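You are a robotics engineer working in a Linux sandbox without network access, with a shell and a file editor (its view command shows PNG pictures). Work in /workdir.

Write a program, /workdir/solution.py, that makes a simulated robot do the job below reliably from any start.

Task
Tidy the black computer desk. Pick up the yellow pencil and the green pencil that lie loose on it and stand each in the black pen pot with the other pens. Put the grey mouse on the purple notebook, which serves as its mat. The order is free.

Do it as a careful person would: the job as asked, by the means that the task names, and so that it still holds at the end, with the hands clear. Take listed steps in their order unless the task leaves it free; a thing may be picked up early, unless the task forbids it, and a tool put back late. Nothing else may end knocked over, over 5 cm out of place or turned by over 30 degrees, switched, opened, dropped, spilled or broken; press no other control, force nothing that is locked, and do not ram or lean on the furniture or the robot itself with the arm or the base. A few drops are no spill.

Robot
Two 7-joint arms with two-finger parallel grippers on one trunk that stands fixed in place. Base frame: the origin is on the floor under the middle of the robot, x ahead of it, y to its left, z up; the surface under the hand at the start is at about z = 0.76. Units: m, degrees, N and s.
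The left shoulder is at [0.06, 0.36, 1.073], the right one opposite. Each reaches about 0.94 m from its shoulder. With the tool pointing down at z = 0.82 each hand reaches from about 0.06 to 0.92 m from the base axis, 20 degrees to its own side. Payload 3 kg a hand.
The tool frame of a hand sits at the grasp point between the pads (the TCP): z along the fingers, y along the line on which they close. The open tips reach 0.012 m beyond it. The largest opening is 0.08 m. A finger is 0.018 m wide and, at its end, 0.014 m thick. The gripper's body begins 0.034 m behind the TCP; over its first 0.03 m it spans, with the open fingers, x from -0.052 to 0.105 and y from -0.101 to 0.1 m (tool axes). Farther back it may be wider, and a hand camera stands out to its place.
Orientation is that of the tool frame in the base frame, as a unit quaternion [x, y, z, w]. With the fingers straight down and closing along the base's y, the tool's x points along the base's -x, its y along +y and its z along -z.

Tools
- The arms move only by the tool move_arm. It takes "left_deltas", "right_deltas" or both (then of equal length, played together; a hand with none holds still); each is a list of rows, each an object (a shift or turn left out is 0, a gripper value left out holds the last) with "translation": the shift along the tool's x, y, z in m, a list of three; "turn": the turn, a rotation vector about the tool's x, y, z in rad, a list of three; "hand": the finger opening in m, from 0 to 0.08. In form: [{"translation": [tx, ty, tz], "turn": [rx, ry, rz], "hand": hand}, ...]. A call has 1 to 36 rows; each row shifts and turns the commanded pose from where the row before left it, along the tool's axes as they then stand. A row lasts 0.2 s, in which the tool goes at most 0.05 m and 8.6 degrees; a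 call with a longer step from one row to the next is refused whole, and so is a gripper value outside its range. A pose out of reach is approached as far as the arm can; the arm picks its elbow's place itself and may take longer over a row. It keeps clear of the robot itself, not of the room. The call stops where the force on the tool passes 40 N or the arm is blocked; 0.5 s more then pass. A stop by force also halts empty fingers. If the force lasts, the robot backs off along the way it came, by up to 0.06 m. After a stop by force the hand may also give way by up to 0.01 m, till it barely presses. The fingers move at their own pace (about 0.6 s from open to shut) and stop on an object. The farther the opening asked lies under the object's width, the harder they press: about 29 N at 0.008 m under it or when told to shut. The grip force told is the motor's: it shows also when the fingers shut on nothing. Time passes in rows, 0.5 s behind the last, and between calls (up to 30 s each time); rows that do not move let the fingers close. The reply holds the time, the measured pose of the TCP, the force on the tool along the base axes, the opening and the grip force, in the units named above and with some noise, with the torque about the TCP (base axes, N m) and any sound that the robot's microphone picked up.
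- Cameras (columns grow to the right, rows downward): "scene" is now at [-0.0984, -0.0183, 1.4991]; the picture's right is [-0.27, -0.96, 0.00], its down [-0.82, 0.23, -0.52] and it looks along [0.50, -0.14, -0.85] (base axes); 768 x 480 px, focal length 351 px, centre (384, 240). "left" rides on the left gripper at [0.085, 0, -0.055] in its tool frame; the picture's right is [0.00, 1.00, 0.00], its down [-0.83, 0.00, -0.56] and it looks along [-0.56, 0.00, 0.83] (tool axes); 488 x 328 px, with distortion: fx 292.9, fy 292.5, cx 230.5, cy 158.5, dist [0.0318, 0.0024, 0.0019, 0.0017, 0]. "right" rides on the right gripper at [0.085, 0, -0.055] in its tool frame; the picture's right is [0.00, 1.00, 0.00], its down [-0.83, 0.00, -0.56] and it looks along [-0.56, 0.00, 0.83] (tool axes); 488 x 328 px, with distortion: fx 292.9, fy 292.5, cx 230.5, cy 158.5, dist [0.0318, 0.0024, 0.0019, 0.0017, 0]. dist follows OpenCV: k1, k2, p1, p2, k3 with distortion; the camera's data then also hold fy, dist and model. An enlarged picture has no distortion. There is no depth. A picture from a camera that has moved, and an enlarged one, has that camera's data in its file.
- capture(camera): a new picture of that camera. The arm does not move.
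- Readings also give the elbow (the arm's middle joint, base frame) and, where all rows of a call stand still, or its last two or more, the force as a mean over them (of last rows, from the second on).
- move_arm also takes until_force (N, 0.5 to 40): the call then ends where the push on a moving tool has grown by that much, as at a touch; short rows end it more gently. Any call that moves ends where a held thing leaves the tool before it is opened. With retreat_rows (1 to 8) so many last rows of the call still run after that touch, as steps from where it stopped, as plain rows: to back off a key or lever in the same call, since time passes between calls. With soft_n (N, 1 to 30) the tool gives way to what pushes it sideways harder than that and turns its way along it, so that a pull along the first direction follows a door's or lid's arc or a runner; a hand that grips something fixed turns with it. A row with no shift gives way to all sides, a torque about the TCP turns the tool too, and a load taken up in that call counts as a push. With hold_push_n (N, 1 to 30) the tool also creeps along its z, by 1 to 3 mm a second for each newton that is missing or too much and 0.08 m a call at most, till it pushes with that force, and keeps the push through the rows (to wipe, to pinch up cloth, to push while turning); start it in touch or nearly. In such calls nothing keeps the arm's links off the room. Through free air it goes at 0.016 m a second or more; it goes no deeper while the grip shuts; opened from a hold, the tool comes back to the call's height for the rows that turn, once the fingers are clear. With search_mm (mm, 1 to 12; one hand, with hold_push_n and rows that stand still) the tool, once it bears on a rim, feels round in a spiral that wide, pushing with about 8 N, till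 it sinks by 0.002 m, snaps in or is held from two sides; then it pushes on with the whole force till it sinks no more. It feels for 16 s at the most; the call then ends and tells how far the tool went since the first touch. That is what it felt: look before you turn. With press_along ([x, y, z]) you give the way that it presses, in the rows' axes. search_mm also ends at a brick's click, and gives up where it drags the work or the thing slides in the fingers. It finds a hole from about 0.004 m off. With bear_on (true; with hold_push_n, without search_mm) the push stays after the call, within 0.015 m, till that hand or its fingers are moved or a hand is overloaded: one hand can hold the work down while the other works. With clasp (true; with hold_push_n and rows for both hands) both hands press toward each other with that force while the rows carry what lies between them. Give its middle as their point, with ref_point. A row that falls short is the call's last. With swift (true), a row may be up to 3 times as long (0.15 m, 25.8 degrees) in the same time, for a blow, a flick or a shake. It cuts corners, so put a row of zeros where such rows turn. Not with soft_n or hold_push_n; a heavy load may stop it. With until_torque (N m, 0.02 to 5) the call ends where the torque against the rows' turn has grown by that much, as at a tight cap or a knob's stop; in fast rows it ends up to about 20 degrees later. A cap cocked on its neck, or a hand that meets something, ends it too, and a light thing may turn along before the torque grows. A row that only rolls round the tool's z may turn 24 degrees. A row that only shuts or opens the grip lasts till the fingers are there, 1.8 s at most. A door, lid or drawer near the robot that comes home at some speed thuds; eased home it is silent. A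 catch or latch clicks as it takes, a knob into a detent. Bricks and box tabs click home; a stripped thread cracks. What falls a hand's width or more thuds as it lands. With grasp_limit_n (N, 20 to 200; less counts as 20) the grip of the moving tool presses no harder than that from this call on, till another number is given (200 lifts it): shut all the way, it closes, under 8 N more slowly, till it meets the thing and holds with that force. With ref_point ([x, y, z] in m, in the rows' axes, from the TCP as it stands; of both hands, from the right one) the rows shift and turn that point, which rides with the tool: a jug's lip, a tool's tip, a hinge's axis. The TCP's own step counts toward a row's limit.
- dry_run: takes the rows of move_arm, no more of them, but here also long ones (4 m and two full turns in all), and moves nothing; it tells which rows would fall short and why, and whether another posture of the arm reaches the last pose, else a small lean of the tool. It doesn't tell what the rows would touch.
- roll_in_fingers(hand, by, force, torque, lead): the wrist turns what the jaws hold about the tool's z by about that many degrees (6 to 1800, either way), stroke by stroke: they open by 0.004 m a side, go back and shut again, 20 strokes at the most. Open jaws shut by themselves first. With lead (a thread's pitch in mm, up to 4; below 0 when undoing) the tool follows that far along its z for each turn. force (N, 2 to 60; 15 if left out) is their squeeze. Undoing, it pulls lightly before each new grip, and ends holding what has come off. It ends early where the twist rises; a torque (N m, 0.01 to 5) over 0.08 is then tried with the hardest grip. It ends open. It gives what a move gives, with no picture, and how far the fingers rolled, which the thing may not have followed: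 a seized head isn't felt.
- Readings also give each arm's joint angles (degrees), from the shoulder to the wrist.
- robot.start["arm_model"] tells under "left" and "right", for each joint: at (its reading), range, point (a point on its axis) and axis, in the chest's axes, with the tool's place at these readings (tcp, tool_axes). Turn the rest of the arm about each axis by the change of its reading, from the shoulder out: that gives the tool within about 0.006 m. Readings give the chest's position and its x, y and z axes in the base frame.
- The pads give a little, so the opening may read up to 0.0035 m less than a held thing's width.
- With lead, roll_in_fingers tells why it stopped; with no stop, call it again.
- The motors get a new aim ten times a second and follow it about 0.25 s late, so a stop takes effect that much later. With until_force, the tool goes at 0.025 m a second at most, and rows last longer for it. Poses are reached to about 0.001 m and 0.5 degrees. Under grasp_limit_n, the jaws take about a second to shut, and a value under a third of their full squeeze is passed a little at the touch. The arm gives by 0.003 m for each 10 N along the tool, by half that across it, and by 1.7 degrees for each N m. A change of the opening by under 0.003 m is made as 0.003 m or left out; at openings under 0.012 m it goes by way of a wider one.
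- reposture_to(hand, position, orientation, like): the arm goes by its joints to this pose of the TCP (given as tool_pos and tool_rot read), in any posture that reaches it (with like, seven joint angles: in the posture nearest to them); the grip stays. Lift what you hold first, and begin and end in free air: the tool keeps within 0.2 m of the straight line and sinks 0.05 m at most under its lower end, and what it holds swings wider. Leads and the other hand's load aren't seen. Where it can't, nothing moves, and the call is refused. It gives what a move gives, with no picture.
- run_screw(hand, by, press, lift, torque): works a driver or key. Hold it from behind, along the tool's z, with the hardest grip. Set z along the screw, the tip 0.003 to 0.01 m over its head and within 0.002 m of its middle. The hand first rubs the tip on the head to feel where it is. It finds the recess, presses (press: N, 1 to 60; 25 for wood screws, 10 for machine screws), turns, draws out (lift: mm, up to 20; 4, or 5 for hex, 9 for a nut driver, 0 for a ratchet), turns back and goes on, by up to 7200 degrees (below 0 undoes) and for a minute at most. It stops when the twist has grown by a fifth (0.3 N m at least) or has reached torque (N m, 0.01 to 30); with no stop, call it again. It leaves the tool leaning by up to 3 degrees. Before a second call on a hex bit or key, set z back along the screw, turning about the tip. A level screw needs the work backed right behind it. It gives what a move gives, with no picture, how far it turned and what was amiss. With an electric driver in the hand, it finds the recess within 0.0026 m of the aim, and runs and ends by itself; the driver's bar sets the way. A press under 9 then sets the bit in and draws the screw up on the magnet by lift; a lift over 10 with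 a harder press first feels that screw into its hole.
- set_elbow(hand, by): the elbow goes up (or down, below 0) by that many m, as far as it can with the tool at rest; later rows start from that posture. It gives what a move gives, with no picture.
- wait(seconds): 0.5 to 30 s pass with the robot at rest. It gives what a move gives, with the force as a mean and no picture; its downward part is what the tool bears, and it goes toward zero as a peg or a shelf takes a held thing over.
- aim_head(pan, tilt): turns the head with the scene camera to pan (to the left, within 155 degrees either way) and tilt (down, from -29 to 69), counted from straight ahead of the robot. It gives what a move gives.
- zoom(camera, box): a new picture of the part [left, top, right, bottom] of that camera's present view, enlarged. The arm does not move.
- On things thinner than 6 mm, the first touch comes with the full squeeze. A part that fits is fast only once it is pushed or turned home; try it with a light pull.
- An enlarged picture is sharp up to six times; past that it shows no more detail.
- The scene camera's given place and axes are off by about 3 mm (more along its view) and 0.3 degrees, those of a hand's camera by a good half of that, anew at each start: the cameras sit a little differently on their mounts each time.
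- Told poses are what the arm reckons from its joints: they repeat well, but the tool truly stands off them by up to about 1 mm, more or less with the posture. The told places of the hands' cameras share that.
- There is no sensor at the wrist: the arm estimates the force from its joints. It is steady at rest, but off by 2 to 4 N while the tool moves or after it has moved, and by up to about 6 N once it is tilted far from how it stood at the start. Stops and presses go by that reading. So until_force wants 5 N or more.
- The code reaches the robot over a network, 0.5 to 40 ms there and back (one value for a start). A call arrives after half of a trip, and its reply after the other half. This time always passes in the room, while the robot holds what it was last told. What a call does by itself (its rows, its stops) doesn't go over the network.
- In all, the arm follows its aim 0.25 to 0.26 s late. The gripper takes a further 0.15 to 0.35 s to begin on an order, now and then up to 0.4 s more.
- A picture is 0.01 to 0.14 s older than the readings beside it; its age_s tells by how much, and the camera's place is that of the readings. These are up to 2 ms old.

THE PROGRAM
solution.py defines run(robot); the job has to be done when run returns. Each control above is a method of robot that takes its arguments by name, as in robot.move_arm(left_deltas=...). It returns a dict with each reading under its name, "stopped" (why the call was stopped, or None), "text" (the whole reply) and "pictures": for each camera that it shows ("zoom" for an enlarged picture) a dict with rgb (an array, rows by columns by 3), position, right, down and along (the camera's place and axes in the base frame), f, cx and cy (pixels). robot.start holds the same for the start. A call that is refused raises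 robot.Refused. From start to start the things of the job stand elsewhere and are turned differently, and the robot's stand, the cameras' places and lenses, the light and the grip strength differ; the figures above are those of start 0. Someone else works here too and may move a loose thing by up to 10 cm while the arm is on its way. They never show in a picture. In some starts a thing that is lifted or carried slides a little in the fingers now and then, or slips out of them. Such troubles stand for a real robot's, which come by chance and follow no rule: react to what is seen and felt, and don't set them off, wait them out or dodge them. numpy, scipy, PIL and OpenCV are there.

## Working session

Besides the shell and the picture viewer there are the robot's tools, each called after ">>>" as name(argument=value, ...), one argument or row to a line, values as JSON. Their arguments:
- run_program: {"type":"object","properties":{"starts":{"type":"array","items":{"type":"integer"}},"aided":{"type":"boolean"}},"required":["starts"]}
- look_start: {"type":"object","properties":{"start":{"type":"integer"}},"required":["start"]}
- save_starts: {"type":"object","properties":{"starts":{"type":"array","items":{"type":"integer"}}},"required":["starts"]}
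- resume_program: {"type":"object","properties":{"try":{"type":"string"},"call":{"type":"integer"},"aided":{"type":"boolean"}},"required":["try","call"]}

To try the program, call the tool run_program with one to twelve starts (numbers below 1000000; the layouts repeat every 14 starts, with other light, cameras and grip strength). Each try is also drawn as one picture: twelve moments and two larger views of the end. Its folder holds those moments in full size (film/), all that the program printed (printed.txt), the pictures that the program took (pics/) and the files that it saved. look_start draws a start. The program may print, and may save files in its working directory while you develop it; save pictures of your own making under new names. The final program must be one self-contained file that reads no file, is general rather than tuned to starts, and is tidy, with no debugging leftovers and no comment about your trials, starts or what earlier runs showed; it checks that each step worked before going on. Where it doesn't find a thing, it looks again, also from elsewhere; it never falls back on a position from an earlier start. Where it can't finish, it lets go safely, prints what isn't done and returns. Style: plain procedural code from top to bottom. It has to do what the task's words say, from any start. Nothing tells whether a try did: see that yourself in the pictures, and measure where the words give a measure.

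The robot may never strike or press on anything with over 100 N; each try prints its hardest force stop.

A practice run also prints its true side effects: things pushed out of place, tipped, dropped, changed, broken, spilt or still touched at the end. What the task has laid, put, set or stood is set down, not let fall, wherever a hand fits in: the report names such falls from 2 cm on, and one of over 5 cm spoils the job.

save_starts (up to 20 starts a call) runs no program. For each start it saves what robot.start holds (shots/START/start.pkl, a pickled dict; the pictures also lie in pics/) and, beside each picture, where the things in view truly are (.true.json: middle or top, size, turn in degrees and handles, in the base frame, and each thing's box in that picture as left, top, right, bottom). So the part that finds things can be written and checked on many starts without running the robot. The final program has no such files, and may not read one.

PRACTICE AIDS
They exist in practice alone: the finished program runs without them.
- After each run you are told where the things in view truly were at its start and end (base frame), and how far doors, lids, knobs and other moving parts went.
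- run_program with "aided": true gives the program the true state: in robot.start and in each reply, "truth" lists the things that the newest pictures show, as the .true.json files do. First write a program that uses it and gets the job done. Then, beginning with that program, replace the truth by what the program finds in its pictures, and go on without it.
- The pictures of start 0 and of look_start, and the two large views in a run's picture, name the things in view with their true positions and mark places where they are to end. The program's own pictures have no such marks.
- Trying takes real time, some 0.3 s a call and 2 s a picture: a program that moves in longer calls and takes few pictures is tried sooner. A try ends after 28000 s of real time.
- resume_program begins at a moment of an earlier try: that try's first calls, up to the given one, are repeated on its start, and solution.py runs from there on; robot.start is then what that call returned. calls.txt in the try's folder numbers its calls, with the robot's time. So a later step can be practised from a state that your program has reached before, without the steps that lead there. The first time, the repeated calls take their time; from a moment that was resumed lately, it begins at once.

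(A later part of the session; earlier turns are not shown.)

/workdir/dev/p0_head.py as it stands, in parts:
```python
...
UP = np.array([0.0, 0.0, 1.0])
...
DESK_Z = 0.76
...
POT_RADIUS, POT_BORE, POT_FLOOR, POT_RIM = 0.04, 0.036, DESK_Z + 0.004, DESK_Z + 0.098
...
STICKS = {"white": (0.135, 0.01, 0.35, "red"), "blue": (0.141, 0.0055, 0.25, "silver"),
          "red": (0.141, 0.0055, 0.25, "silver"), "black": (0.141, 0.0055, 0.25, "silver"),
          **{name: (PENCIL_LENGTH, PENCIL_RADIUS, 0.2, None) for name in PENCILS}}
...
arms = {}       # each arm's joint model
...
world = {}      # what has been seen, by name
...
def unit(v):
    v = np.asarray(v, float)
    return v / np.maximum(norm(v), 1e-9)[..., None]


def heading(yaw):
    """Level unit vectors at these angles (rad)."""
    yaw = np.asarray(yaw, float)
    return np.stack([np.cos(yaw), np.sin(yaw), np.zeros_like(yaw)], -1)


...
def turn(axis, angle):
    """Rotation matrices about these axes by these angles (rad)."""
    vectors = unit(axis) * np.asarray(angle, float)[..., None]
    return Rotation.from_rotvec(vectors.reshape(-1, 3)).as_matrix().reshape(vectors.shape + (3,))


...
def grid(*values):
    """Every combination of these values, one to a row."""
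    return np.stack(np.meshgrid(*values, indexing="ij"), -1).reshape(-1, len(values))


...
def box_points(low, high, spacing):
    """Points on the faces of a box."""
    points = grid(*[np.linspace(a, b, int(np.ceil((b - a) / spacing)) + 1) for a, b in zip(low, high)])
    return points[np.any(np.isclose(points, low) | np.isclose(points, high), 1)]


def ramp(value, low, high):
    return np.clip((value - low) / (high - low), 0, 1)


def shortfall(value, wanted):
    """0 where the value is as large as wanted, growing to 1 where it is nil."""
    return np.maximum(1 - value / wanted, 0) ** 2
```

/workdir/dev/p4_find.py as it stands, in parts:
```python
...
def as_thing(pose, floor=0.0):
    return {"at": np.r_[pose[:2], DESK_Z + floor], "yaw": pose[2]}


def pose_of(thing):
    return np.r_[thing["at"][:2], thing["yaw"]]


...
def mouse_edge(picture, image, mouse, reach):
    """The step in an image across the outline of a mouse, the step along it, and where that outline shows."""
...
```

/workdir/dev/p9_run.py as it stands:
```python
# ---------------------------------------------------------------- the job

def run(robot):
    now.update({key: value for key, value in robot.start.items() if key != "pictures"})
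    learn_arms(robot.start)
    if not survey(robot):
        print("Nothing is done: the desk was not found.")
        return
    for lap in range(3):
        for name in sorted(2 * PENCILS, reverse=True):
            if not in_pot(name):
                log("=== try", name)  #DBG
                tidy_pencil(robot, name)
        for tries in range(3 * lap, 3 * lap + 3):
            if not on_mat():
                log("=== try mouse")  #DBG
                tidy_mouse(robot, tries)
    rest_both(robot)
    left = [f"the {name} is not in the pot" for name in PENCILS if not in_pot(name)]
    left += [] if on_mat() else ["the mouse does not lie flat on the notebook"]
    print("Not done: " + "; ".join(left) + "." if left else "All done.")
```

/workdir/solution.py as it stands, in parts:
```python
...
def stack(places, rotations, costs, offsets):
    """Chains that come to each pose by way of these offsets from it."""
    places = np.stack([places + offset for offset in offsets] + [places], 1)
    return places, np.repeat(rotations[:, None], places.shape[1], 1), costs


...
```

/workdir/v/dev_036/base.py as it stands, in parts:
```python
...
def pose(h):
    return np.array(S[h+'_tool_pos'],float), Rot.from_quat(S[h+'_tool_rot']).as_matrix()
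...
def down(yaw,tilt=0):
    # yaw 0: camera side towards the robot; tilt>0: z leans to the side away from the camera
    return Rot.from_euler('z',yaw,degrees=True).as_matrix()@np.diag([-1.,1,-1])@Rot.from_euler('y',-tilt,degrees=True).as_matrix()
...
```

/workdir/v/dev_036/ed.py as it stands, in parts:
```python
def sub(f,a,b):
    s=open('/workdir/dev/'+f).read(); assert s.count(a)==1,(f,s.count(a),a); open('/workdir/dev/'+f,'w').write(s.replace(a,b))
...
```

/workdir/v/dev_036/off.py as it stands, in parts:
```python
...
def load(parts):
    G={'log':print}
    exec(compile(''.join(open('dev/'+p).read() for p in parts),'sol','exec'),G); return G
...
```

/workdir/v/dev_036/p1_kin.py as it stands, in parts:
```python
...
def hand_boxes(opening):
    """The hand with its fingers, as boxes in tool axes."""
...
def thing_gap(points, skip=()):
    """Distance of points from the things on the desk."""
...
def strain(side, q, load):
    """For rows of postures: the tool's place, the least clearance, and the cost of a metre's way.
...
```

```bash
cd /workdir/dev; mkdir -p ../v/dev_044 && cp p*.py ../v/dev_044/; ./build.sh final; cp ../solution.py ../v/final_before_wrap.py; for f in p0_head.py p1_kin.py p2_move.py p3_see.py p4_find.py p4b_pot.py p5_look.py p6_survey.py p6b_carry.py p7_pencil.py p8_mouse.py p9_run.py; do grep -v '#DBG' $f | awk -v f=$f 'length>120{print f": "$0}'; done
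```

```text
1939 ../solution.py
p0_head.py: ANY_GRIPS = (np.radians(np.r_[-24:25:8, 156:205:8]), np.linspace(-0.048, 0.04, 12), np.radians([-33, 0, 25, 45, 52, 57]))
p0_head.py: # What may stand in the pot, by colour: length, radius, the share of the length where the colour begins, the top's colour.
p1_kin.py:     return np.vstack([box_points(low, high, 0.036) for low, high in hand_boxes(opening)] + ([load["points"]] if load else []))
p1_kin.py:     home = np.minimum(0.24 - segment_distance(flat, foot, foot + 0.3 * heading(arms[side]["home"])), points[..., 2] - DESK_Z - 0.15)
p1_kin.py:     promise = np.where((stretch < 0.8) & (room > 0.008), costs + 3 * shortfall(room, 0.05) + 2 * ramp(stretch, 0.7, 0.8), np.inf)
p1_kin.py:     """The cost of a way clear of everything to a goal posture, and its postures, or None. A load goes in short steps."""
p1_kin.py:     count = int(np.clip(max(sweep / 12, way / 0.025) + 2, 2, 20) if load else np.clip(max(sweep / 22, way / 0.1) + 2, 4, 10))
p1_kin.py:         return strain(side, np.vstack([np.linspace(path[:-1], path[1:], 4, False, axis=1).reshape(-1, 7), goal]), load)[1]
p1_kin.py:         legs = steps * (rates[1:] + rates[:-1].swapaxes(1, 2)) / 2 + 20 * steps ** 2 + (lack[1:] > 0) * (20 + 1000 * lack[1:])
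p3_see.py:     matrix = np.array([[picture["f"], 0, picture["cx"]], [0, picture.get("fy", picture["f"]), picture["cy"]], [0, 0, 1]])
p4_find.py:         shapes += [centre + radius * unit(grid(*[[-1, 0, 1]] * 3)) for centre, radius in [*zip(centres[0], radii[:-4]), *base]]
p4_find.py:         glint = ramp(cv2.morphologyEx(light, cv2.MORPH_TOPHAT, np.ones((11, 11))), 0.2, 0.7) * ramp(light - np.median(light), 0, 0.3)
p4_find.py:         poses = best_matches([(picture, (detail - 0.03) * picture["clear"])], points, weights, 0.005, 1, np.radians(np.arange(-90, 90, 3)))
p4_find.py:         pairs = posed(pose, np.vstack([level(edge + s * normals, rise) for s in (-reach, reach)])).reshape(pose.shape[:-1] + (2, -1, 3))
p4_find.py:         near = pose + grid(np.arange(-0.018, 0.019, 0.003), np.arange(-0.018, 0.019, 0.003), np.arange(-0.04, 0.05, 0.02))
p4_find.py:     """Whether the mouse rests on its right flank, as its round underside lets it: its wheel then shows off the middle."""
p4_find.py:     shift, along, side, outward = np.meshgrid(shifts, np.linspace(0.021, 0.037, 9), [-1, 1], [-0.001, 0.001], indexing="ij")
p4_find.py:     matches = best_matches([(picture, relative)], points, np.repeat([1, -1], 2 * len(edge)), 0.004, 4, np.radians(np.arange(0, 180, 10)))
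p4_find.py:         across, along, clear = mouse_edge(picture, picture["light"], as_thing(pose_of(mouse) + change, mouse["at"][2] - DESK_Z), 0.0015)
p4_find.py:     """Follow a pencil's paint, and any glare on it, near the line from a to b. Gives its ends and its share of the way."""
p4_find.py:         strip, pale = (sample(picture, image, a + s[:, None, None] * axis + t[:, None] * across) for image in (paint, paleness))
p4b_pot.py:     for radius, z, weight in ((POT_RADIUS, POT_RIM - 0.001, 1), (POT_RADIUS - 0.003, POT_RIM, 0.7), (POT_RADIUS, DESK_Z + 0.002, 0.4)):
p4b_pot.py:     """The foot and the top of the pen or pencil of a colour in the pot, and how clearly it shows apart from the others."""
p5_look.py:     """The picture, prepared: brightened if its camera is a dark one, and with that camera where it has been found to sit."""
p5_look.py:     eyes, choice = eyes_around(target, distance * np.array([1, 1.25, 1.6]), [0.05, 0.3, 0.55, 0.8], np.arange(8) * np.pi / 4)
p5_look.py:     eyes, choice = eyes_around(target, distance * np.array([1, 1.2]), lean * np.array([0.7, 1, 1.3]), np.arange(18) * np.pi / 9)
p6_survey.py:     """Look closely at a thing where it was last seen, then from elsewhere and farther round. Returns the picture, or None."""
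p7_pencil.py:     costs = near + np.minimum(400 * choice[:, 1], 6) + 8 * np.abs(tilt[:, 0] - np.radians(10)) + 5 * shortfall(gap, 0.008)
p7_pencil.py:     share, sign, cover, flip, tilt = grid([0.2, 0.4, 0.6, 0.8], [-1, 1], [0.002, 0.005, 0.009, 0.013], [-1, 1], [0, 0.2, -0.2]).T[..., None]
p7_pencil.py:     rotations = turn(aside, tilt[:, 0]) @ np.stack(np.broadcast_arrays(flip * np.cross(UP, along), flip * along, -UP), -1)
p7_pencil.py:     """Bring the fingers over a pencil, look again and lower them round it. Returns the load to be, or why there is none."""
p7_pencil.py:         alike = np.flatnonzero((norm(places[:, -1] - places[grasp, -1]) < 0.015) & (rotations[:, -1, :, 2] @ rotations[grasp, -1, :, 2] > 0.999))
p7_pencil.py:     gaps = [segment_distance(points, *ends).min(1) - STICKS[colour][1] for colour, ends in world["pot"].get("sticks", {}).items()]
p7_pencil.py:     gap = np.min([hand_gap(places + rise * ups, rotations, points, ("pot", load["name"])) for rise in (0, 0.1, 0.19)], 0)
p8_mouse.py:     costs = 20 * shortfall(thing_gap(ends + 0.1 * UP, skip), 0.13) + 5 * shortfall(thing_gap(passing, skip).min((1, 2)), 0.008)
p8_mouse.py:     """Carry the mouse over the notebook, see that this is still there, and set the mouse down. Returns whether it did."""
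```

```bash
cd /workdir/dev; cat p1_kin.py
```

```text
# ---------------------------------------------------------------- the arms' kinematics

def learn_arms(start):
    chest = np.array(start["chest position"], float)
    axes = np.array(start["chest axes"], float)
    for side in SIDES:
        model = start["arm_model"][side]
        joint_axes = unit(np.array(model["axis"]) @ axes)
        limits = np.array(model["range"], float).T
        limits[1, 3] = min(limits[1, 3], ELBOW_FOLD)
        arms[side] = {"at": np.array(model["at"]), "range": limits,
                      "point": chest + np.array(model["point"]) @ axes, "axis": joint_axes,
                      "cross": np.cross(np.eye(3), joint_axes[:, None]),
                      "tcp": chest + np.array(model["tcp"]) @ axes,
                      "tool": Rotation.from_matrix((np.array(model["tool_axes"]) @ axes).T).as_matrix()}
        arms[side]["home"] = yaw_of(np.array(start[side + "_tool_pos"]) - shoulder(side))


def shoulder(side):
    return arms[side]["point"][0]


def joints(side):
    return np.array(now[side + "_joint angles"], float)


def tool(side):
    return np.array(now[side + "_tool_pos"], float), Rotation.from_quat(now[side + "_tool_rot"]).as_matrix()


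def forward(side, q):
    """Tool place, tool axes, joint points and joint axes for rows of joint angles."""
    arm = arms[side]
    angles = np.radians(q - arm["at"])
    rotation = np.tile(np.eye(3), (len(q), 1, 1))
    place = np.tile(arm["point"][0], (len(q), 1))
    links = np.diff(np.vstack([arm["point"], arm["tcp"]]), axis=0)
    points, axes = [], []
    for j, cross in enumerate(arm["cross"]):
        points.append(place)
        axes.append(rotation @ arm["axis"][j])
        angle = angles[:, j, None, None]
        rotation = rotation @ (np.eye(3) + np.sin(angle) * cross + (1 - np.cos(angle)) * (cross @ cross))
        place = place + rotation @ links[j]
    return place, rotation @ arm["tool"], np.stack(points, 1), np.stack(axes, 1)


def inverse(side, places, rotations, q, rounds=12, relax=0.0):
    """Joint angles near q for these tool poses, whether they get there, and how freely the tool moves there.

    With relax, the spare joint motion is spent on getting away from the joints' limits.
    """
    low, high = arms[side]["range"]
    for step in range(rounds + 1):
        place, rotation, points, axes = forward(side, q)
        twist = 0.5 * np.cross(rotation, rotations, axis=1).sum(2)
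        error = np.hstack([places - place, 0.3 * twist])
        jacobian = np.concatenate([np.cross(axes, place[:, None] - points), 0.3 * axes], 2)
        square = jacobian.transpose(0, 2, 1) @ jacobian
        if step == rounds:
            break
        ease = -relax * (step < rounds - 6) * ((2 * q - low - high) / (high - low)) ** 3
        wanted = error - apply(jacobian.transpose(0, 2, 1), ease)
        change = ease + (jacobian @ np.linalg.solve(square + 3e-4 * np.eye(6), wanted[..., None]))[..., 0]
        change /= np.maximum(np.abs(change).max(1, keepdims=True) / 0.4, 1)
        q = np.clip(q + np.degrees(change), low + 4, high - 4)
    reached = (norm(error) < 0.002) & (np.sum(rotation * rotations, (1, 2)) > 2.9)
    return q, reached, np.sqrt(np.maximum(np.linalg.eigvalsh(square)[:, 0], 0))


def seed_postures(side, places):
    """Random elbow-up postures that point roughly at these places."""
    arm = arms[side]
    q = rng.uniform([-40, -40, -50, 60, -140, 20, -190], [40, 50, 50, 140, 140, 130, 100], (len(places), 7))
    ahead = np.c_[q[:, :1] * 0, q[:, 1:]]
    wrist = forward(side, ahead)[2][:, 4] - shoulder(side)
    bearing = np.angle(np.exp(1j * (yaw_of(places - shoulder(side)) - yaw_of(wrist))))
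    q[:, 0] = np.degrees(bearing) * arm["axis"][0][2]
    return q


# ---------------------------------------------------------------- what the arms may hit

def hand_boxes(opening):
    """The hand with its fingers, as boxes in tool axes."""
    inner = opening / 2
    finger = np.array([[[-0.009, inner, -0.008], [0.009, inner + 0.014, FINGERTIP]],
                       [[-0.010, inner, -0.020], [0.010, inner + 0.020, -0.008]],
                       [[-0.011, inner, -0.034], [0.011, inner + 0.026, -0.020]]])
    return np.concatenate([HAND_BOXES, finger, np.sort(finger * [1, -1, 1], axis=1)])


def hand_points(opening, load=None):
    """Points on the hand and on what it holds."""
    return np.vstack([box_points(low, high, 0.036) for low, high in hand_boxes(opening)] + ([load["points"]] if load else []))


def finger_points(opening):
    return np.vstack([box_points(low, high, 0.009) for low, high in hand_boxes(opening)[len(HAND_BOXES):]])


def names(load):
    return (load["name"],) if load else ()


def arm_balls(side, q):
    """Balls that cover the arm from the upper arm to the flange, then coarse ones for the hand."""
    place, rotation, points, axes = forward(side, q)
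    top, elbow, wrist = points[:, 2], points[:, 3], points[:, 4]
    forearm = unit(axes[:, 4] * np.sum(axes[:, 4] * (wrist - elbow), 1, keepdims=True))
    balls = [(top + t * (shoulder(side) - top), 0.07) for t in (0.55, 0.25)]
    balls += [(elbow + s * axes[:, 3], 0.07) for s in (-0.05, 0.05)]
    balls += [(wrist - t * forearm, 0.07) for t in (0.31, 0.23)]
    balls += [(wrist - t * forearm + s * axes[:, 5], r)
              for t, s, r in ((0.15, 0.03, 0.06), (0.15, -0.03, 0.06), (0.08, 0.06, 0.05), (0.08, -0.06, 0.05),
                              (0, 0.075, 0.055), (0, -0.075, 0.055), (0, 0, 0.06))]
    balls += [(place + rotation @ ball[:3], ball[3]) for ball in np.vstack([WRIST_BALLS, HAND_BALLS])]
    return np.stack([centre for centre, _ in balls], 1), np.array([radius for _, radius in balls])


def solids(skip=()):
    """The things seen so far, as upright boxes: their frame and their half sizes."""
    boxes = []
    if "desk" in world:
        desk = world["desk"]
        for at, half in (([0.016, 0, 0.205], [0.022, 0.236, 0.155]), ([0.07, 0, 0.15], [0.04, 0.05, 0.15]),
                         ([0.045, 0, 0], [0.111, 0.112, 0.012])):
            boxes.append(({"at": out_of(desk, np.r_[SCREEN_ON_DESK, 0] + at), "yaw": desk["yaw"]}, np.array(half)))
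    for name, size in SIZE.items():
        if name in world and name not in skip:
            boxes.append((world[name], size * [0.5, 0.5, 1]))
    return boxes


def thing_gap(points, skip=()):
    """Distance of points from the things on the desk."""
    gap = np.ones(points.shape[:-1])
    for frame, half in solids(skip):
        gap = np.minimum(gap, box_distance(into(frame, points), half))
    if "pot" in world and "pot" not in skip:
        offset = points - world["pot"]["at"]
        beside, above = norm(offset[..., :2]), offset[..., 2]
        flare = POT_RADIUS + np.clip(above - 0.07, 0, 0.03)
        gap = np.minimum(gap, box_distance(np.stack([beside, above], -1), np.stack([flare, flare * 0 + 0.18], -1)))
    for name in PENCILS:
        if name in world and name not in skip:
            gap = np.minimum(gap, segment_distance(points, *world[name]["ends"]) - PENCIL_RADIUS)
    return gap


def room_gap(side, points):
    """How far points lie inside the space taken as free: where the arm began, round the desk, and on the way to it."""
    flat, foot = points * [1, 1, 0], shoulder(side) * [1, 1, 0]
    home = np.minimum(0.24 - segment_distance(flat, foot, foot + 0.3 * heading(arms[side]["home"])), points[..., 2] - DESK_Z - 0.15)
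    between = 0.3 - segment_distance(flat, foot, world.get("desk", world["gaze"])["at"] * [1, 1, 0])
    if "desk" not in world:
        return np.maximum(home, np.minimum(between + 0.05, points[..., 2] - SCREEN_TOP - 0.04))
    around = -box_distance(into(world["desk"], points)[..., :2] + [0.15, 0], DESK_SIZE / 2 + [0.2, 0.28])
    return np.minimum(np.max([home, around, between], 0), points[..., 2] - DESK_Z)


def arm_gap(side, q, skip=()):
    """The arm's clearance from the room, the things on the desk, and the rest of the robot."""
    centres, radii = arm_balls(side, q)
    links, sizes = centres[:, :-4], radii[:-4]
    gap = np.minimum(np.min(thing_gap(links, skip) - sizes, 1), np.min(room_gap(side, links) - sizes, 1) + 0.015)
    other = SIDES[side == "left"]
    if "other arm" not in skip:
        others = arm_balls(other, joints(other)[None])[0][0]
        squares = norm(centres)[..., None] ** 2 + norm(others) ** 2 - 2 * centres @ others.T
        gap = np.minimum(gap, np.min(np.sqrt(np.abs(squares)) - radii[:, None] - radii, (1, 2)) - 0.03)
    posts = [(shoulder(other), 0.13, 0), (np.array([-0.1, 0, 1.55]), 0.09, 0), (shoulder(side), 0.115, 8)]
    for top, radius, first in posts:
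        to_post = segment_distance(centres[:, first:], top, top * [1, 1, 0]) - radii[first:] - radius
        gap = np.minimum(gap, to_post.min(1))
    to_upper_arm = norm(centres[:, -7:, None] - centres[:, None, :2]) - radii[-7:, None] - radii[:2]
    return np.minimum(gap, to_upper_arm.min((1, 2)))


def placed(places, rotations, points):
    """Points given in tool axes, in the base frame for each tool pose."""
    return places[..., None, :] + points @ np.swapaxes(rotations, -1, -2)


def hand_gap(places, rotations, points, skip=()):
    return thing_gap(placed(places, rotations, points), skip).min(-1)


def hand_distance(places, rotations, opening, points):
    """For each tool pose, how far each of these base-frame points lies from the hand."""
    local = (points - places[:, None]) @ rotations
    return np.min([box_distance(local - (low + high) / 2, (high - low) / 2) for low, high in hand_boxes(opening)], 0)


# ---------------------------------------------------------------- planning

def postures_for(side, chains, skip=(), limit=60, seeds=14):
    """Ways for one arm to run through chains of tool poses, the best first.

    chains holds the places and the rotations (chain, pose, ...) and a cost for each chain.
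    A way is (cost, chain, posture at the chain's first pose).
    """
    places, rotations, costs = chains
    stretch = norm(places - 0.207 * rotations[..., 2] - shoulder(side)).max(1)
    room = np.min(thing_gap(placed(places, rotations, WRIST_BALLS[:, :3]), skip) - WRIST_BALLS[:, 3], (1, 2))
    promise = np.where((stretch < 0.8) & (room > 0.008), costs + 3 * shortfall(room, 0.05) + 2 * ramp(stretch, 0.7, 0.8), np.inf)
    order = np.argsort(promise)[:np.isfinite(promise).sum()]
    low, high = arms[side]["range"]
    for first in range(0, min(len(order), 4 * limit), limit):
        chain = np.repeat(order[first:first + limit], seeds)
        q = seed_postures(side, places[chain, -1])
        q[::seeds] = joints(side)
        q, good, _ = inverse(side, places[chain, -1], rotations[chain, -1], q, 36, 0.15)
        cost = np.zeros(len(q))
        for k in reversed(range(places.shape[1])):
            q, chain, cost = q[good], chain[good], cost[good]
            if not len(q):
                break
            q, good, freedom = inverse(side, places[chain, k], rotations[chain, k], q, 6)
            gap, play = arm_gap(side, q, skip), np.minimum(q - low, high - q).min(1)
            good &= (gap > 0.008) & (play > 7) & (freedom > 0.02)
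            cost = np.maximum(cost, 3 * shortfall(gap, 0.05) + 2 * shortfall(play, 30) + 2 * shortfall(freedom, 0.07))
        else:
            if good.any():
                q, chain, cost = q[good], chain[good], cost[good]
                cost += costs[chain] + np.abs(q - joints(side)).max(1) / 300
                cost += np.sum((q[:, [1, 2, 4]] / [120, 120, 200]) ** 2, 1)
                return [(cost[i], chain[i], q[i]) for i in np.argsort(cost)]
    return []


def least_cost(side, chains, skip):
    return min([way[0] for way in postures_for(side, chains, skip)], default=100)


def strain(side, q, load):
    """For rows of postures: the tool's place, the least clearance, and the cost of a metre's way.

    A load is best kept low and well inside the desk's edges, where it comes to no harm if it slips.
    """
    skip = names(load)
    place, rotation = forward(side, q)[:2]
    points = placed(place, rotation, hand_points(now[side + "_width"]))
    gap = np.min([arm_gap(side, q, skip), thing_gap(points, skip).min(1), room_gap(side, points[:, ::3]).min(1)], 0)
    rate = 1 + 12 * shortfall(gap, 0.03 if load else 0.05)
    if load:
        points = placed(place, rotation, load["points"])
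        heights = points[..., 2] - DESK_Z
        gap = np.minimum(gap, np.minimum(thing_gap(points, skip), heights).min(1) + 0.004)
        off_desk = box_distance(into(world["desk"], points.mean(1))[:, :2], DESK_SIZE / 2 - 0.11)
        rate += 40 * heights.mean(1) + 60 * np.maximum(off_desk, 0)
        if "up" in load:
            rate += 300 * np.maximum(heights.min(1) - 0.05, 0)
            gap = np.minimum(gap, 0.1 - heights.min(1))
    return place, gap, rate


def skimming(places, rotations, load):
    """These tool places, at the height that has the load just clear of the desk or of the low things near it."""
    points = placed(places, rotations, load["points"])
    drop = points[..., 2].min(-1, keepdims=True) - DESK_Z - 0.018
    near = thing_gap(points - drop[..., None] * UP, names(load)).min(-1, keepdims=True) < 0.055
    return places - (drop - SIZE["keyboard"][2] * near) * UP


def cheapest_way(legs):
    """The cost of the best way through layers of nodes, given each leg's cost (layer, to, from), and its nodes."""
    total, before = np.zeros(legs.shape[2]), []
    for leg in legs:
        before.append(np.argmin(leg + total, 1))
        total = np.min(leg + total, 1)
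    nodes = [np.argmin(total)]
    for choice in before[::-1]:
        nodes.append(choice[nodes[-1]])
    return total.min(), np.array(nodes[::-1])


def plan_path(side, goal, load=None):
    """The cost of a way clear of everything to a goal posture, and its postures, or None. A load goes in short steps."""
    start = joints(side)
    ends, end_gaps, _ = strain(side, np.array([start, goal]), load)
    sweep, way = np.abs(goal - start).max(), norm(ends[1] - ends[0])
    count = int(np.clip(max(sweep / 12, way / 0.025) + 2, 2, 20) if load else np.clip(max(sweep / 22, way / 0.1) + 2, 4, 10))
    line, centres = np.linspace(start, goal, count + 1), np.linspace(*ends, count + 1)
    along = np.linspace(0, 1, 4 * count + 1)
    needed = np.minimum(0.014, np.minimum(end_gaps[0] + 0.1 * along, end_gaps[1] + 0.1 * (1 - along)) - 0.004)

    def clearance(path):
        return strain(side, np.vstack([np.linspace(path[:-1], path[1:], 4, False, axis=1).reshape(-1, 7), goal]), load)[1]

    if not load and np.all(clearance(line) > np.maximum(needed, min(0.04, end_gaps.min() - 0.003))):
        return 0, np.linspace(start, goal, int(sweep / 60) + 2)[1:]
    rotations = forward(side, line)[1][:, None]
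    if load and "up" in load:
        rotations = swing(rotations @ load["up"], UP) @ rotations
    best, reach = None, min(0.06 + 0.3 * way + sweep / 1200, 0.3)
    for scale, size in ((1, 150), (0.5, 70), (0.2, 50), (0.08, 30)):
        places = centres[:, None] + reach * scale * rng.uniform(-1, 1, (count + 1, size, 3))
        places[:, 0] = centres
        if load:
            places[:, 1::2] = skimming(places[:, 1::2], rotations, load)
        q = inverse(side, places.reshape(-1, 3), np.repeat(rotations[:, 0], size, 0), np.repeat(line, size, 0), 7)[0]
        q[:size], q[-size:] = start, goal
        q, places, gaps, rates = (part.reshape(count + 1, size, -1) for part in (q, *strain(side, q, load)))
        turns = np.abs(q[1:, :, None] - q[:-1, None]).max(-1)
        steps = norm(places[1:, :, None] - places[:-1, None]) + turns / 400
        lack = np.maximum(needed[::4, None, None] - gaps, 0)
        legs = steps * (rates[1:] + rates[:-1].swapaxes(1, 2)) / 2 + 20 * steps ** 2 + (lack[1:] > 0) * (20 + 1000 * lack[1:])
        legs += 100 * (turns > 50) + 100 * np.maximum(steps - (0.09 if load else 0.25), 0)
        middles = (places[1:, :, None] + places[:-1, None]) / 2
        for _ in range(12):
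            cost, nodes = cheapest_way(legs)
            path = q[np.arange(count + 1), nodes]
            faults = np.flatnonzero(np.any((clearance(path) < needed)[1:].reshape(count, 4), 1))
            if not len(faults):
                if np.abs(np.diff(path, axis=0)).max() < 50 and (not best or cost < best[0]):
                    best = cost, path[1:]
                break
            for k in faults:
                legs[k] += 3 * (norm(middles[k] - middles[k, nodes[k + 1], nodes[k]]) < 0.2 * reach * scale)
        centres = places[np.arange(count + 1), nodes]
        if best and not load and scale < 1:
            break
    return best
```

```bash
cd /workdir/dev; cat p3_see.py p4b_pot.py; cat ed.py
```

```text
# ---------------------------------------------------------------- pictures

def camera_axes(picture):
    return np.array([picture["right"], picture["down"], picture["along"]], float)


def project(picture, points):
    """Pixel places (column, row) of base-frame points; far outside the picture for points it cannot show."""
    local = (points - picture["position"]) @ camera_axes(picture).T
    depth = np.maximum(local[..., 2], 1e-3)
    x, y = np.clip(local[..., 0] / depth, -3, 3), np.clip(local[..., 1] / depth, -3, 3)
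    k1, k2, p1, p2, k3 = picture.get("dist", np.zeros(5))
    r = np.minimum(x * x + y * y, 2)
    gain = 1 + r * (k1 + r * (k2 + r * k3))
    x, y = x * gain + 2 * p1 * x * y + p2 * (r + 2 * x * x), y * gain + p1 * (r + 2 * y * y) + 2 * p2 * x * y
    pixels = np.stack([picture["cx"] + picture["f"] * x, picture["cy"] + picture.get("fy", picture["f"]) * y], -1)
    return np.where(local[..., 2:] > 0.01, pixels - 0.5, -1e4)


def rays(picture, pixels):
    matrix = np.array([[picture["f"], 0, picture["cx"]], [0, picture.get("fy", picture["f"]), picture["cy"]], [0, 0, 1]])
    flat = cv2.undistortPoints(np.reshape(pixels, (-1, 1, 2)) + 0.5, matrix, np.array(picture.get("dist", np.zeros(5))))
    return unit(np.c_[flat[:, 0], np.ones(len(flat))] @ camera_axes(picture))


def at_height(picture, points, z):
    """Where the lines of sight through these points meet the height z."""
    sight = points - picture["position"]
    return picture["position"] + sight * ((z - picture["position"][2]) / sight[..., 2:])


def pick(image, pixels):
    """The values of an image at pixel places; 0 outside it."""
    flat = pixels.astype(np.float32).reshape(-1, 2)
    rows = np.pad(flat, ((0, -len(flat) % 1024), (0, 0))).reshape(-1, 1024, 2)
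    values = cv2.remap(np.asarray(image, np.float32), rows, None, cv2.INTER_LINEAR)
    return values.reshape((-1,) + image.shape[2:])[:len(flat)].reshape(pixels.shape[:-1] + image.shape[2:])


def sample(picture, image, points):
    """The values of an image of the picture's size at base-frame points."""
    return pick(image, project(picture, points))


def blur(image, sigma):
    return cv2.GaussianBlur(np.asarray(image, np.float32), (0, 0), sigma)


def hsv(rgb):
    """Hue (degrees), saturation and value (0 to 1)."""
    return np.moveaxis(cv2.cvtColor(np.asarray(rgb, np.float32) / 255, cv2.COLOR_RGB2HSV), -1, 0)


def hue_near(hue, middle, width):
    return ramp(np.abs((hue - middle + 180) % 360 - 180), 1.25 * width, 0.75 * width)


def refine(score, start, steps):
    """Climb from start to the nearest peak of a score."""
    start = np.asarray(start, float)
    result = optimize.minimize(lambda x: -score(x), start, method="Nelder-Mead",
                               options={"initial_simplex": np.vstack([start, start + np.diag(steps)]),
                                        "xatol": 1e-4, "fatol": 1e-4})
    return result.x, -result.fun


def posed(poses, points):
    """Points of a thing's own frame in the base frame, for each pose (x, y, yaw) of the thing."""
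    poses = np.asarray(poses, float)
    return placed(poses * [1, 1, 0], turn(UP, poses[..., 2]), points)


def outline(half, count):
    """Points round a rectangle, and the outward normals there."""
    t = (np.arange(count) + 0.5) / count * 2 - 1
    one = np.ones(count)
    points = np.vstack([np.c_[one, t], np.c_[-one, t], np.c_[t, one], np.c_[t, -one]])
    return points * half, np.trunc(points)


# ---------------------------------------------------------------- finding the desk by its monitor

def find_desk(picture):
    """The desk's middle and yaw, from the violet screen that stands on it, or None."""
    hue, saturation, value = picture["hsv"]
    violet = hue_near(hue, 244, 15) * ramp(saturation, 0.2, 0.35) * ramp(value, 0.13, 0.22)
    labels, count = ndimage.label(ndimage.binary_opening(violet > 0.5, iterations=2))
    if not count:
        return None
    pixels = np.argwhere(labels == 1 + np.argmax(np.bincount(labels.ravel())[1:]))[:, ::-1]
    sight = rays(picture, pixels.mean(0))[0]
    middle = np.array([0, (SCREEN_BOTTOM + SCREEN_TOP) / 2])
    if len(pixels) < 500 or sight[2] > -0.1:
        return None
    edge, normals = outline(np.array([SCREEN_WIDTH, SCREEN_TOP - SCREEN_BOTTOM]) / 2, 14)

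    def contrast(poses, image, reach, spread=0):
        inner, outer = (sample(picture, image, posed(poses, np.c_[np.zeros(len(edge)), middle + edge + s * normals]))
                        for s in (spread - reach, spread + reach))
        return np.mean(inner * (1 - outer), -1)

    guess = at_height(picture, picture["position"] + sight, middle[1])
    offsets = np.arange(-0.24, 0.25, 0.02)
    poses = np.r_[guess[:2], yaw_of(sight)] + grid(offsets, offsets, np.radians(np.arange(-75, 76, 5)))
    scores = contrast(poses, blur(violet, 2), 0.02)
    fits = []
    for pose in poses[np.argsort(-scores)[:6]]:
        fit = np.r_[pose, 0, 0]
        for reach in (0.012, 0.005):
            image = blur(violet, 0.5 * reach / pixel_size(picture, guess))
            fit, score = refine(lambda x: contrast(x[:3], image, reach, np.clip(x[3:], -0.008, 0.008)),
                                fit, reach * np.array([1, 1, 3, 0.5, 0.5]))
        fits.append((score, *fit[:3]))
    score, *pose = max(fits)
    log("desk", np.round(pose, 3), round(score, 2))  #DBG
    if score < 0.42:
        return None
    return {"at": posed(pose, np.array([[*-SCREEN_ON_DESK, DESK_Z]]))[0], "yaw": pose[2]}


# ---------------------------------------------------------------- the pot and what stands in it

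def ring_score(picture, centres):
    """How clearly the pot's rim and foot show in a picture, for these places of its middle."""
    radial = heading(np.arange(72) * np.pi / 36)
    tangent = np.cross(UP, radial)
    total = 0
    for radius, z, weight in ((POT_RADIUS, POT_RIM - 0.001, 1), (POT_RADIUS - 0.003, POT_RIM, 0.7), (POT_RADIUS, DESK_Z + 0.002, 0.4)):
        ring = centres[..., None, :] * [1, 1, 0] + radius * radial + z * UP
        across, along = (sample(picture, picture["light"], ring + step) - sample(picture, picture["light"], ring - step)
                         for step in (0.001 * radial, 0.001 * tangent))
        across = np.abs(ndimage.uniform_filter1d(across, 3, mode="wrap"))
        along = ndimage.uniform_filter1d(np.abs(along), 3, mode="wrap")
        edge = np.maximum(across - 1.5 * along, 0) / (across + along + 0.03)
        total = total + weight * np.mean(edge * sample(picture, picture["clear"], ring), -1)
    return total


def find_pot(picture, guess, reach):
    """The pot's middle within reach of a guess, or None."""
    centres = guess + disc(reach, 0.002)
    scores = ring_score(picture, centres)
    rough = centres[np.argmax(scores)]
    rival = scores[norm(centres - rough) > 0.014].max()
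    centres = rough + disc(0.003, 0.0005)
    scores = ring_score(picture, centres)
    log("ring", rough.round(4), round(scores.max(), 2), round(rival, 2))  #DBG
    return centres[np.argmax(scores)] if scores.max() > max(0.42, rival + 0.1) else None


def reconcile(pictures, centres):
    """The pot's middle and the camera's shift on its mount that best explain where each picture shows the pot."""
    rows = [np.c_[np.zeros((3, 2)), 0.35 * np.eye(3)]]
    for picture, centre in zip(pictures, centres):
        sight = centre + 0.07 * UP - picture["position"]
        rows.append(np.c_[np.eye(2), (np.outer(sight, UP) / sight[2] - np.eye(3))[:2] @ camera_axes(picture).T])
    answer = np.linalg.lstsq(np.vstack(rows), np.r_[0, 0, 0, np.ravel(np.array(centres)[:, :2])], rcond=None)[0]
    return np.r_[answer[:2], DESK_Z], answer[2:]


def spot_pot(picture):
    """Roughly where the pot is, by the red of its pens, or None."""
    places = desk_map(0, 0.01, 0)
    red = likeness(picture, "red")
    scale = pixel_size(picture, world["desk"]["at"])
    column = places[:, :, None] + np.linspace(0.01, 0.135, 8)[:, None] * UP
    scores = np.sqrt(sample(picture, blur(red, 0.015 / scale), column)).mean(-1)
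    return places[np.unravel_index(np.argmax(scores), scores.shape)] if scores.max() > 0.15 else None


def disc(radius, cell):
    """A grid of level offsets within a radius."""
    steps = np.arange(-int(radius / cell), int(radius / cell) + 1) * cell
    points = grid(steps, steps, [0])
    return points[norm(points) <= radius]


def fit_stick(pictures, colour, others):
    """The foot and the top of the pen or pencil of a colour in the pot, and how clearly it shows apart from the others."""
    length, radius, first, cap = STICKS[colour]
    centre = world["pot"]["at"] * [1, 1, 0]
    shares = np.linspace(first, 0.9, 10)
    views = []
    for picture in pictures:
        size = radius / pixel_size(picture, centre + (POT_RIM + 0.02) * UP)
        free = picture["clear"].copy()
        for other, (foot, top) in others.items():
            ends = project(picture, np.array([foot, top])).astype(int).tolist()
            cv2.line(free, *ends, 0, int(2 * size * STICKS[other][1] / radius))
        body = likeness(picture, colour) * free
        top = likeness(picture, cap) * free if cap else 0 * body
        spot = size * (0.5 if cap == "red" else 0.3)
        views.append((picture, blur(body, 0.4 * size) - 0.7 * blur(body, 1.6 * size),
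                      np.sqrt(np.maximum(blur(top, spot) - blur(top, 3 * spot), 0))))

    def ends_of(x):
        foot = centre + np.stack([x[..., 0], x[..., 1], np.full(x.shape[:-1], POT_FLOOR)], -1)
        rim = centre + np.stack([x[..., 2], x[..., 3], np.full(x.shape[:-1], POT_RIM)], -1)
        return foot, foot + length * unit(rim - foot)

    def score(x):
        foot, top = ends_of(x)
        line = foot[..., None, :] + shares[:, None] * (top - foot)[..., None, :]
        outside = np.maximum(norm(x.reshape(x.shape[:-1] + (2, 2))) - POT_BORE + radius - 0.003, 0).sum(-1)
        return np.mean([sample(picture, body, line) @ (shares / shares.sum()) + 0.6 * sample(picture, cap, top)
                        for picture, body, cap in views], 0) - 30 * outside

    feet, rims = (disc(POT_BORE - radius + 0.002, cell)[:, :2] for cell in (0.007, 0.003))
    tries = np.c_[np.repeat(feet, len(rims), 0), np.tile(rims, (len(feet), 1))]
    best, value = refine(score, tries[np.argmax(score(tries))], [0.004, 0.004, 0.002, 0.002])
    return np.array(ends_of(best)), value


def sub(f,a,b):
    s=open('/workdir/dev/'+f).read(); assert s.count(a)==1,(f,s.count(a),a); open('/workdir/dev/'+f,'w').write(s.replace(a,b))
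def cut(f,a,b,new):
    s=open('/workdir/dev/'+f).read(); i=s.index(a); j=s.index(b,i) if b else len(s); open('/workdir/dev/'+f,'w').write(s[:i]+new+s[j:])
```

```bash
cd /workdir/dev; python3 - <<'E'
from ed import *
def wrap(f, head, tail, indent):
    sub(f, head + ' ' + tail, head + '\n' + ' ' * indent + tail)
wrap('p0_head.py','np.linspace(-0.048, 0.04, 12),','np.radians([-33',13)
sub('p0_head.py',"# What may stand in the pot, by colour: length, radius, the share of the length where the colour begins, the top's colour.",
 "# What may stand in the pot, by colour: length, radius, where the colour begins (a share of the length), top's colour.")
sub('p1_kin.py','''    return np.vstack([box_points(low, high, 0.036) for low, high in hand_boxes(opening)] + ([load["points"]] if load else []))''',
'''    return np.vstack([box_points(low, high, 0.036) for low, high in hand_boxes(opening)]
                     + ([load["points"]] if load else []))''')
wrap('p1_kin.py','heading(arms[side]["home"])),','points[..., 2] - DESK_Z - 0.15)',22)
wrap('p1_kin.py','(room > 0.008),','costs + 3 * shortfall(room',23)
sub('p1_kin.py','"""The cost of a way clear of everything to a goal posture, and its postures, or None. A load goes in short steps."""',
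 '"""The cost of a clear way to a goal posture, and its postures, or None. A load goes in short steps."""')
wrap('p1_kin.py','2, 20) if load','else np.clip(max(sweep / 22',16)
sub('p1_kin.py','''        return strain(side, np.vstack([np.linspace(path[:-1], path[1:], 4, False, axis=1).reshape(-1, 7), goal]), load)[1]''',
'''        between = np.linspace(path[:-1], path[1:], 4, False, axis=1).reshape(-1, 7)
        return strain(side, np.vstack([between, goal]), load)[1]''')
sub('p1_kin.py','''20 * steps ** 2 + (lack[1:] > 0) * (20 + 1000 * lack[1:])''','''20 * steps ** 2
        legs += (lack[1:] > 0) * (20 + 1000 * lack[1:])''')
sub('p3_see.py','''    matrix = np.array([[picture["f"], 0, picture["cx"]], [0, picture.get("fy", picture["f"]), picture["cy"]], [0, 0, 1]])''',
'''    matrix = np.array([[picture["f"], 0, picture["cx"]],
                       [0, picture.get("fy", picture["f"]), picture["cy"]],
                       [0, 0, 1]])''')
wrap('p4_find.py','unit(grid(*[[-1, 0, 1]] * 3))','for centre, radius in [*zip',19)
sub('p4_find.py','''0.2, 0.7) * ramp(light - np.median(light), 0, 0.3)''','''0.2, 0.7)
        glint = glint * ramp(light - np.median(light), 0, 0.3)''')
wrap('p4_find.py','points, weights, 0.005, 1,','np.radians(np.arange(-90',29)
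sub('p4_find.py','''for s in (-reach, reach)])).reshape(pose.shape[:-1] + (2, -1, 3))''','''for s in (-reach, reach)]))
        pairs = pairs.reshape(pose.shape[:-1] + (2, -1, 3))''')
sub('p4_find.py','''        near = pose + grid(np.arange(-0.018, 0.019, 0.003), np.arange(-0.018, 0.019, 0.003), np.arange(-0.04, 0.05, 0.02))''',
'''        offsets = np.arange(-0.018, 0.019, 0.003)
        near = pose + grid(offsets, offsets, np.arange(-0.04, 0.05, 0.02))''')
sub('p4_find.py','"""Whether the mouse rests on its right flank, as its round underside lets it: its wheel then shows off the middle."""',
 '"""Whether the mouse rests on the right flank of its round underside: its wheel then shows off the middle."""')
wrap('p4_find.py','[-1, 1], [-0.001, 0.001],','indexing="ij")',46)
wrap('p4_find.py','2 * len(edge)), 0.004, 4,','np.radians(np.arange(0, 180, 10)))',27)
sub('p4_find.py','''        across, along, clear = mouse_edge(picture, picture["light"], as_thing(pose_of(mouse) + change, mouse["at"][2] - DESK_Z), 0.0015)''',
'''        shifted = as_thing(pose_of(mouse) + change, mouse["at"][2] - DESK_Z)
        across, along, clear = mouse_edge(picture, picture["light"], shifted, 0.0015)''')
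sub('p4_find.py','''"""Follow a pencil's paint, and any glare on it, near the line from a to b. Gives its ends and its share of the way."""''',
 '''"""Follow a pencil's paint, glare included, near the line from a to b. Gives its ends and how much of it shows."""''')
wrap('p4_find.py','t[:, None] * across)','for image in (paint, paleness))',23)
wrap('p4b_pot.py','POT_RIM, 0.7),','(POT_RADIUS, DESK_Z + 0.002',30)
sub('p4b_pot.py','"""The foot and the top of the pen or pencil of a colour in the pot, and how clearly it shows apart from the others."""',
 '"""The foot and top of the pen or pencil of a colour in the pot, and how clearly it shows apart from the others."""')
sub('p5_look.py','"""The picture, prepared: brightened if its camera is a dark one, and with that camera where it has been found to sit."""',
 '"""The picture, prepared: brightened if its camera is a dark one, and with that camera\'s place put right."""')
wrap('p5_look.py','[0.05, 0.3, 0.55, 0.8],','np.arange(8)',31)
wrap('p5_look.py','lean * np.array([0.7, 1, 1.3]),','np.arange(18)',31)
sub('p6_survey.py','"""Look closely at a thing where it was last seen, then from elsewhere and farther round. Returns the picture, or None."""',
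 '"""Look closely at a thing where it was last seen, then from elsewhere. Returns the picture, or None."""')
sub('p7_pencil.py','''np.radians(10)) + 5 * shortfall(gap, 0.008)''','''np.radians(10))
    costs += 5 * shortfall(gap, 0.008)''')
sub('p7_pencil.py','''    share, sign, cover, flip, tilt = grid([0.2, 0.4, 0.6, 0.8], [-1, 1], [0.002, 0.005, 0.009, 0.013], [-1, 1], [0, 0.2, -0.2]).T[..., None]''',
'''    choice = grid([0.2, 0.4, 0.6, 0.8], [-1, 1], [0.002, 0.005, 0.009, 0.013], [-1, 1], [0, 0.2, -0.2])
    share, sign, cover, flip, tilt = choice.T[..., None]''')
sub('p7_pencil.py','''    rotations = turn(aside, tilt[:, 0]) @ np.stack(np.broadcast_arrays(flip * np.cross(UP, along), flip * along, -UP), -1)''',
'''    upright = np.stack(np.broadcast_arrays(flip * np.cross(UP, along), flip * along, -UP), -1)
    rotations = turn(aside, tilt[:, 0]) @ upright''')
sub('p7_pencil.py','"""Bring the fingers over a pencil, look again and lower them round it. Returns the load to be, or why there is none."""',
 '"""Bring the fingers over a pencil, look again and lower them round it. Returns the load to be, or why not."""')
wrap('p7_pencil.py','places[grasp, -1]) < 0.015)','& (rotations[:, -1',31)
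wrap('p7_pencil.py','- STICKS[colour][1]','for colour, ends in world["pot"].get',12)
wrap('p7_pencil.py','("pot", load["name"]))','for rise in (0, 0.1, 0.19)]',18)
sub('p8_mouse.py','''0.13) + 5 * shortfall(thing_gap(passing, skip).min((1, 2)), 0.008)''','''0.13)
    costs += 5 * shortfall(thing_gap(passing, skip).min((1, 2)), 0.008)''')
sub('p8_mouse.py','"""Carry the mouse over the notebook, see that this is still there, and set the mouse down. Returns whether it did."""',
 '"""Carry the mouse over the notebook, see that this is still there, and set it down. Returns whether it did."""')
E
./build.sh final; awk 'length>120{print FILENAME": "$0}' ../solution.py; diff ../v/final_before_wrap.py ../solution.py | grep '^>' ; python3 unused.py
```

```text
1967 ../solution.py
> ANY_GRIPS = (np.radians(np.r_[-24:25:8, 156:205:8]), np.linspace(-0.048, 0.04, 12),
>              np.radians([-33, 0, 25, 45, 52, 57]))
> # What may stand in the pot, by colour: length, radius, where the colour begins (a share of the length), top's colour.
>     return np.vstack([box_points(low, high, 0.036) for low, high in hand_boxes(opening)]
>                      + ([load["points"]] if load else []))
>     home = np.minimum(0.24 - segment_distance(flat, foot, foot + 0.3 * heading(arms[side]["home"])),
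>                       points[..., 2] - DESK_Z - 0.15)
>     promise = np.where((stretch < 0.8) & (room > 0.008),
>                        costs + 3 * shortfall(room, 0.05) + 2 * ramp(stretch, 0.7, 0.8), np.inf)
>     """The cost of a clear way to a goal posture, and its postures, or None. A load goes in short steps."""
>     count = int(np.clip(max(sweep / 12, way / 0.025) + 2, 2, 20) if load
>                 else np.clip(max(sweep / 22, way / 0.1) + 2, 4, 10))
>         between = np.linspace(path[:-1], path[1:], 4, False, axis=1).reshape(-1, 7)
>         return strain(side, np.vstack([between, goal]), load)[1]
>         legs = steps * (rates[1:] + rates[:-1].swapaxes(1, 2)) / 2 + 20 * steps ** 2
>         legs += (lack[1:] > 0) * (20 + 1000 * lack[1:])
>     matrix = np.array([[picture["f"], 0, picture["cx"]],
>                        [0, picture.get("fy", picture["f"]), picture["cy"]],
>                        [0, 0, 1]])
>         shapes += [centre + radius * unit(grid(*[[-1, 0, 1]] * 3))
>                    for centre, radius in [*zip(centres[0], radii[:-4]), *base]]
>         glint = ramp(cv2.morphologyEx(light, cv2.MORPH_TOPHAT, np.ones((11, 11))), 0.2, 0.7)
>         glint = glint * ramp(light - np.median(light), 0, 0.3)
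>         poses = best_matches([(picture, (detail - 0.03) * picture["clear"])], points, weights, 0.005, 1,
>                              np.radians(np.arange(-90, 90, 3)))
>         pairs = posed(pose, np.vstack([level(edge + s * normals, rise) for s in (-reach, reach)]))
>         pairs = pairs.reshape(pose.shape[:-1] + (2, -1, 3))
>         offsets = np.arange(-0.018, 0.019, 0.003)
>         near = pose + grid(offsets, offsets, np.arange(-0.04, 0.05, 0.02))
>     """Whether the mouse rests on the right flank of its round underside: its wheel then shows off the middle."""
>     shift, along, side, outward = np.meshgrid(shifts, np.linspace(0.021, 0.037, 9), [-1, 1], [-0.001, 0.001],
>                                               indexing="ij")
>     matches = best_matches([(picture, relative)], points, np.repeat([1, -1], 2 * len(edge)), 0.004, 4,
>                            np.radians(np.arange(0, 180, 10)))
>         shifted = as_thing(pose_of(mouse) + change, mouse["at"][2] - DESK_Z)
>         across, along, clear = mouse_edge(picture, picture["light"], shifted, 0.0015)
>     """Follow a pencil's paint, glare included, near the line from a to b. Gives its ends and how much of it shows."""
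>         strip, pale = (sample(picture, image, a + s[:, None, None] * axis + t[:, None] * across)
>                        for image in (paint, paleness))
>     for radius, z, weight in ((POT_RADIUS, POT_RIM - 0.001, 1), (POT_RADIUS - 0.003, POT_RIM, 0.7),
>                               (POT_RADIUS, DESK_Z + 0.002, 0.4)):
>     """The foot and top of the pen or pencil of a colour in the pot, and how clearly it shows apart from the others."""
>     """The picture, prepared: brightened if its camera is a dark one, and with that camera's place put right."""
>     eyes, choice = eyes_around(target, distance * np.array([1, 1.25, 1.6]), [0.05, 0.3, 0.55, 0.8],
>                                np.arange(8) * np.pi / 4)
>     eyes, choice = eyes_around(target, distance * np.array([1, 1.2]), lean * np.array([0.7, 1, 1.3]),
>                                np.arange(18) * np.pi / 9)
>     """Look closely at a thing where it was last seen, then from elsewhere. Returns the picture, or None."""
>     costs = near + np.minimum(400 * choice[:, 1], 6) + 8 * np.abs(tilt[:, 0] - np.radians(10))
>     costs += 5 * shortfall(gap, 0.008)
>     choice = grid([0.2, 0.4, 0.6, 0.8], [-1, 1], [0.002, 0.005, 0.009, 0.013], [-1, 1], [0, 0.2, -0.2])
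>     share, sign, cover, flip, tilt = choice.T[..., None]
>     upright = np.stack(np.broadcast_arrays(flip * np.cross(UP, along), flip * along, -UP), -1)
>     rotations = turn(aside, tilt[:, 0]) @ upright
>     """Bring the fingers over a pencil, look again and lower them round it. Returns the load to be, or why not."""
>         alike = np.flatnonzero((norm(places[:, -1] - places[grasp, -1]) < 0.015)
>                                & (rotations[:, -1, :, 2] @ rotations[grasp, -1, :, 2] > 0.999))
>     gaps = [segment_distance(points, *ends).min(1) - STICKS[colour][1]
>             for colour, ends in world["pot"].get("sticks", {}).items()]
>     gap = np.min([hand_gap(places + rise * ups, rotations, points, ("pot", load["name"]))
>                   for rise in (0, 0.1, 0.19)], 0)
>     costs = 20 * shortfall(thing_gap(ends + 0.1 * UP, skip), 0.13)
>     costs += 5 * shortfall(thing_gap(passing, skip).min((1, 2)), 0.008)
>     """Carry the mouse over the notebook, see that this is still there, and set it down. Returns whether it did."""
unused ['run']
follow unused {'refusal'} undefined set() shadows set()
find_notebook unused set() undefined {'guess'} shadows set()
lies_askew unused set() undefined set() shadows {'shift'}
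stand_pencil unused {'stopped'} undefined set() shadows set()
```

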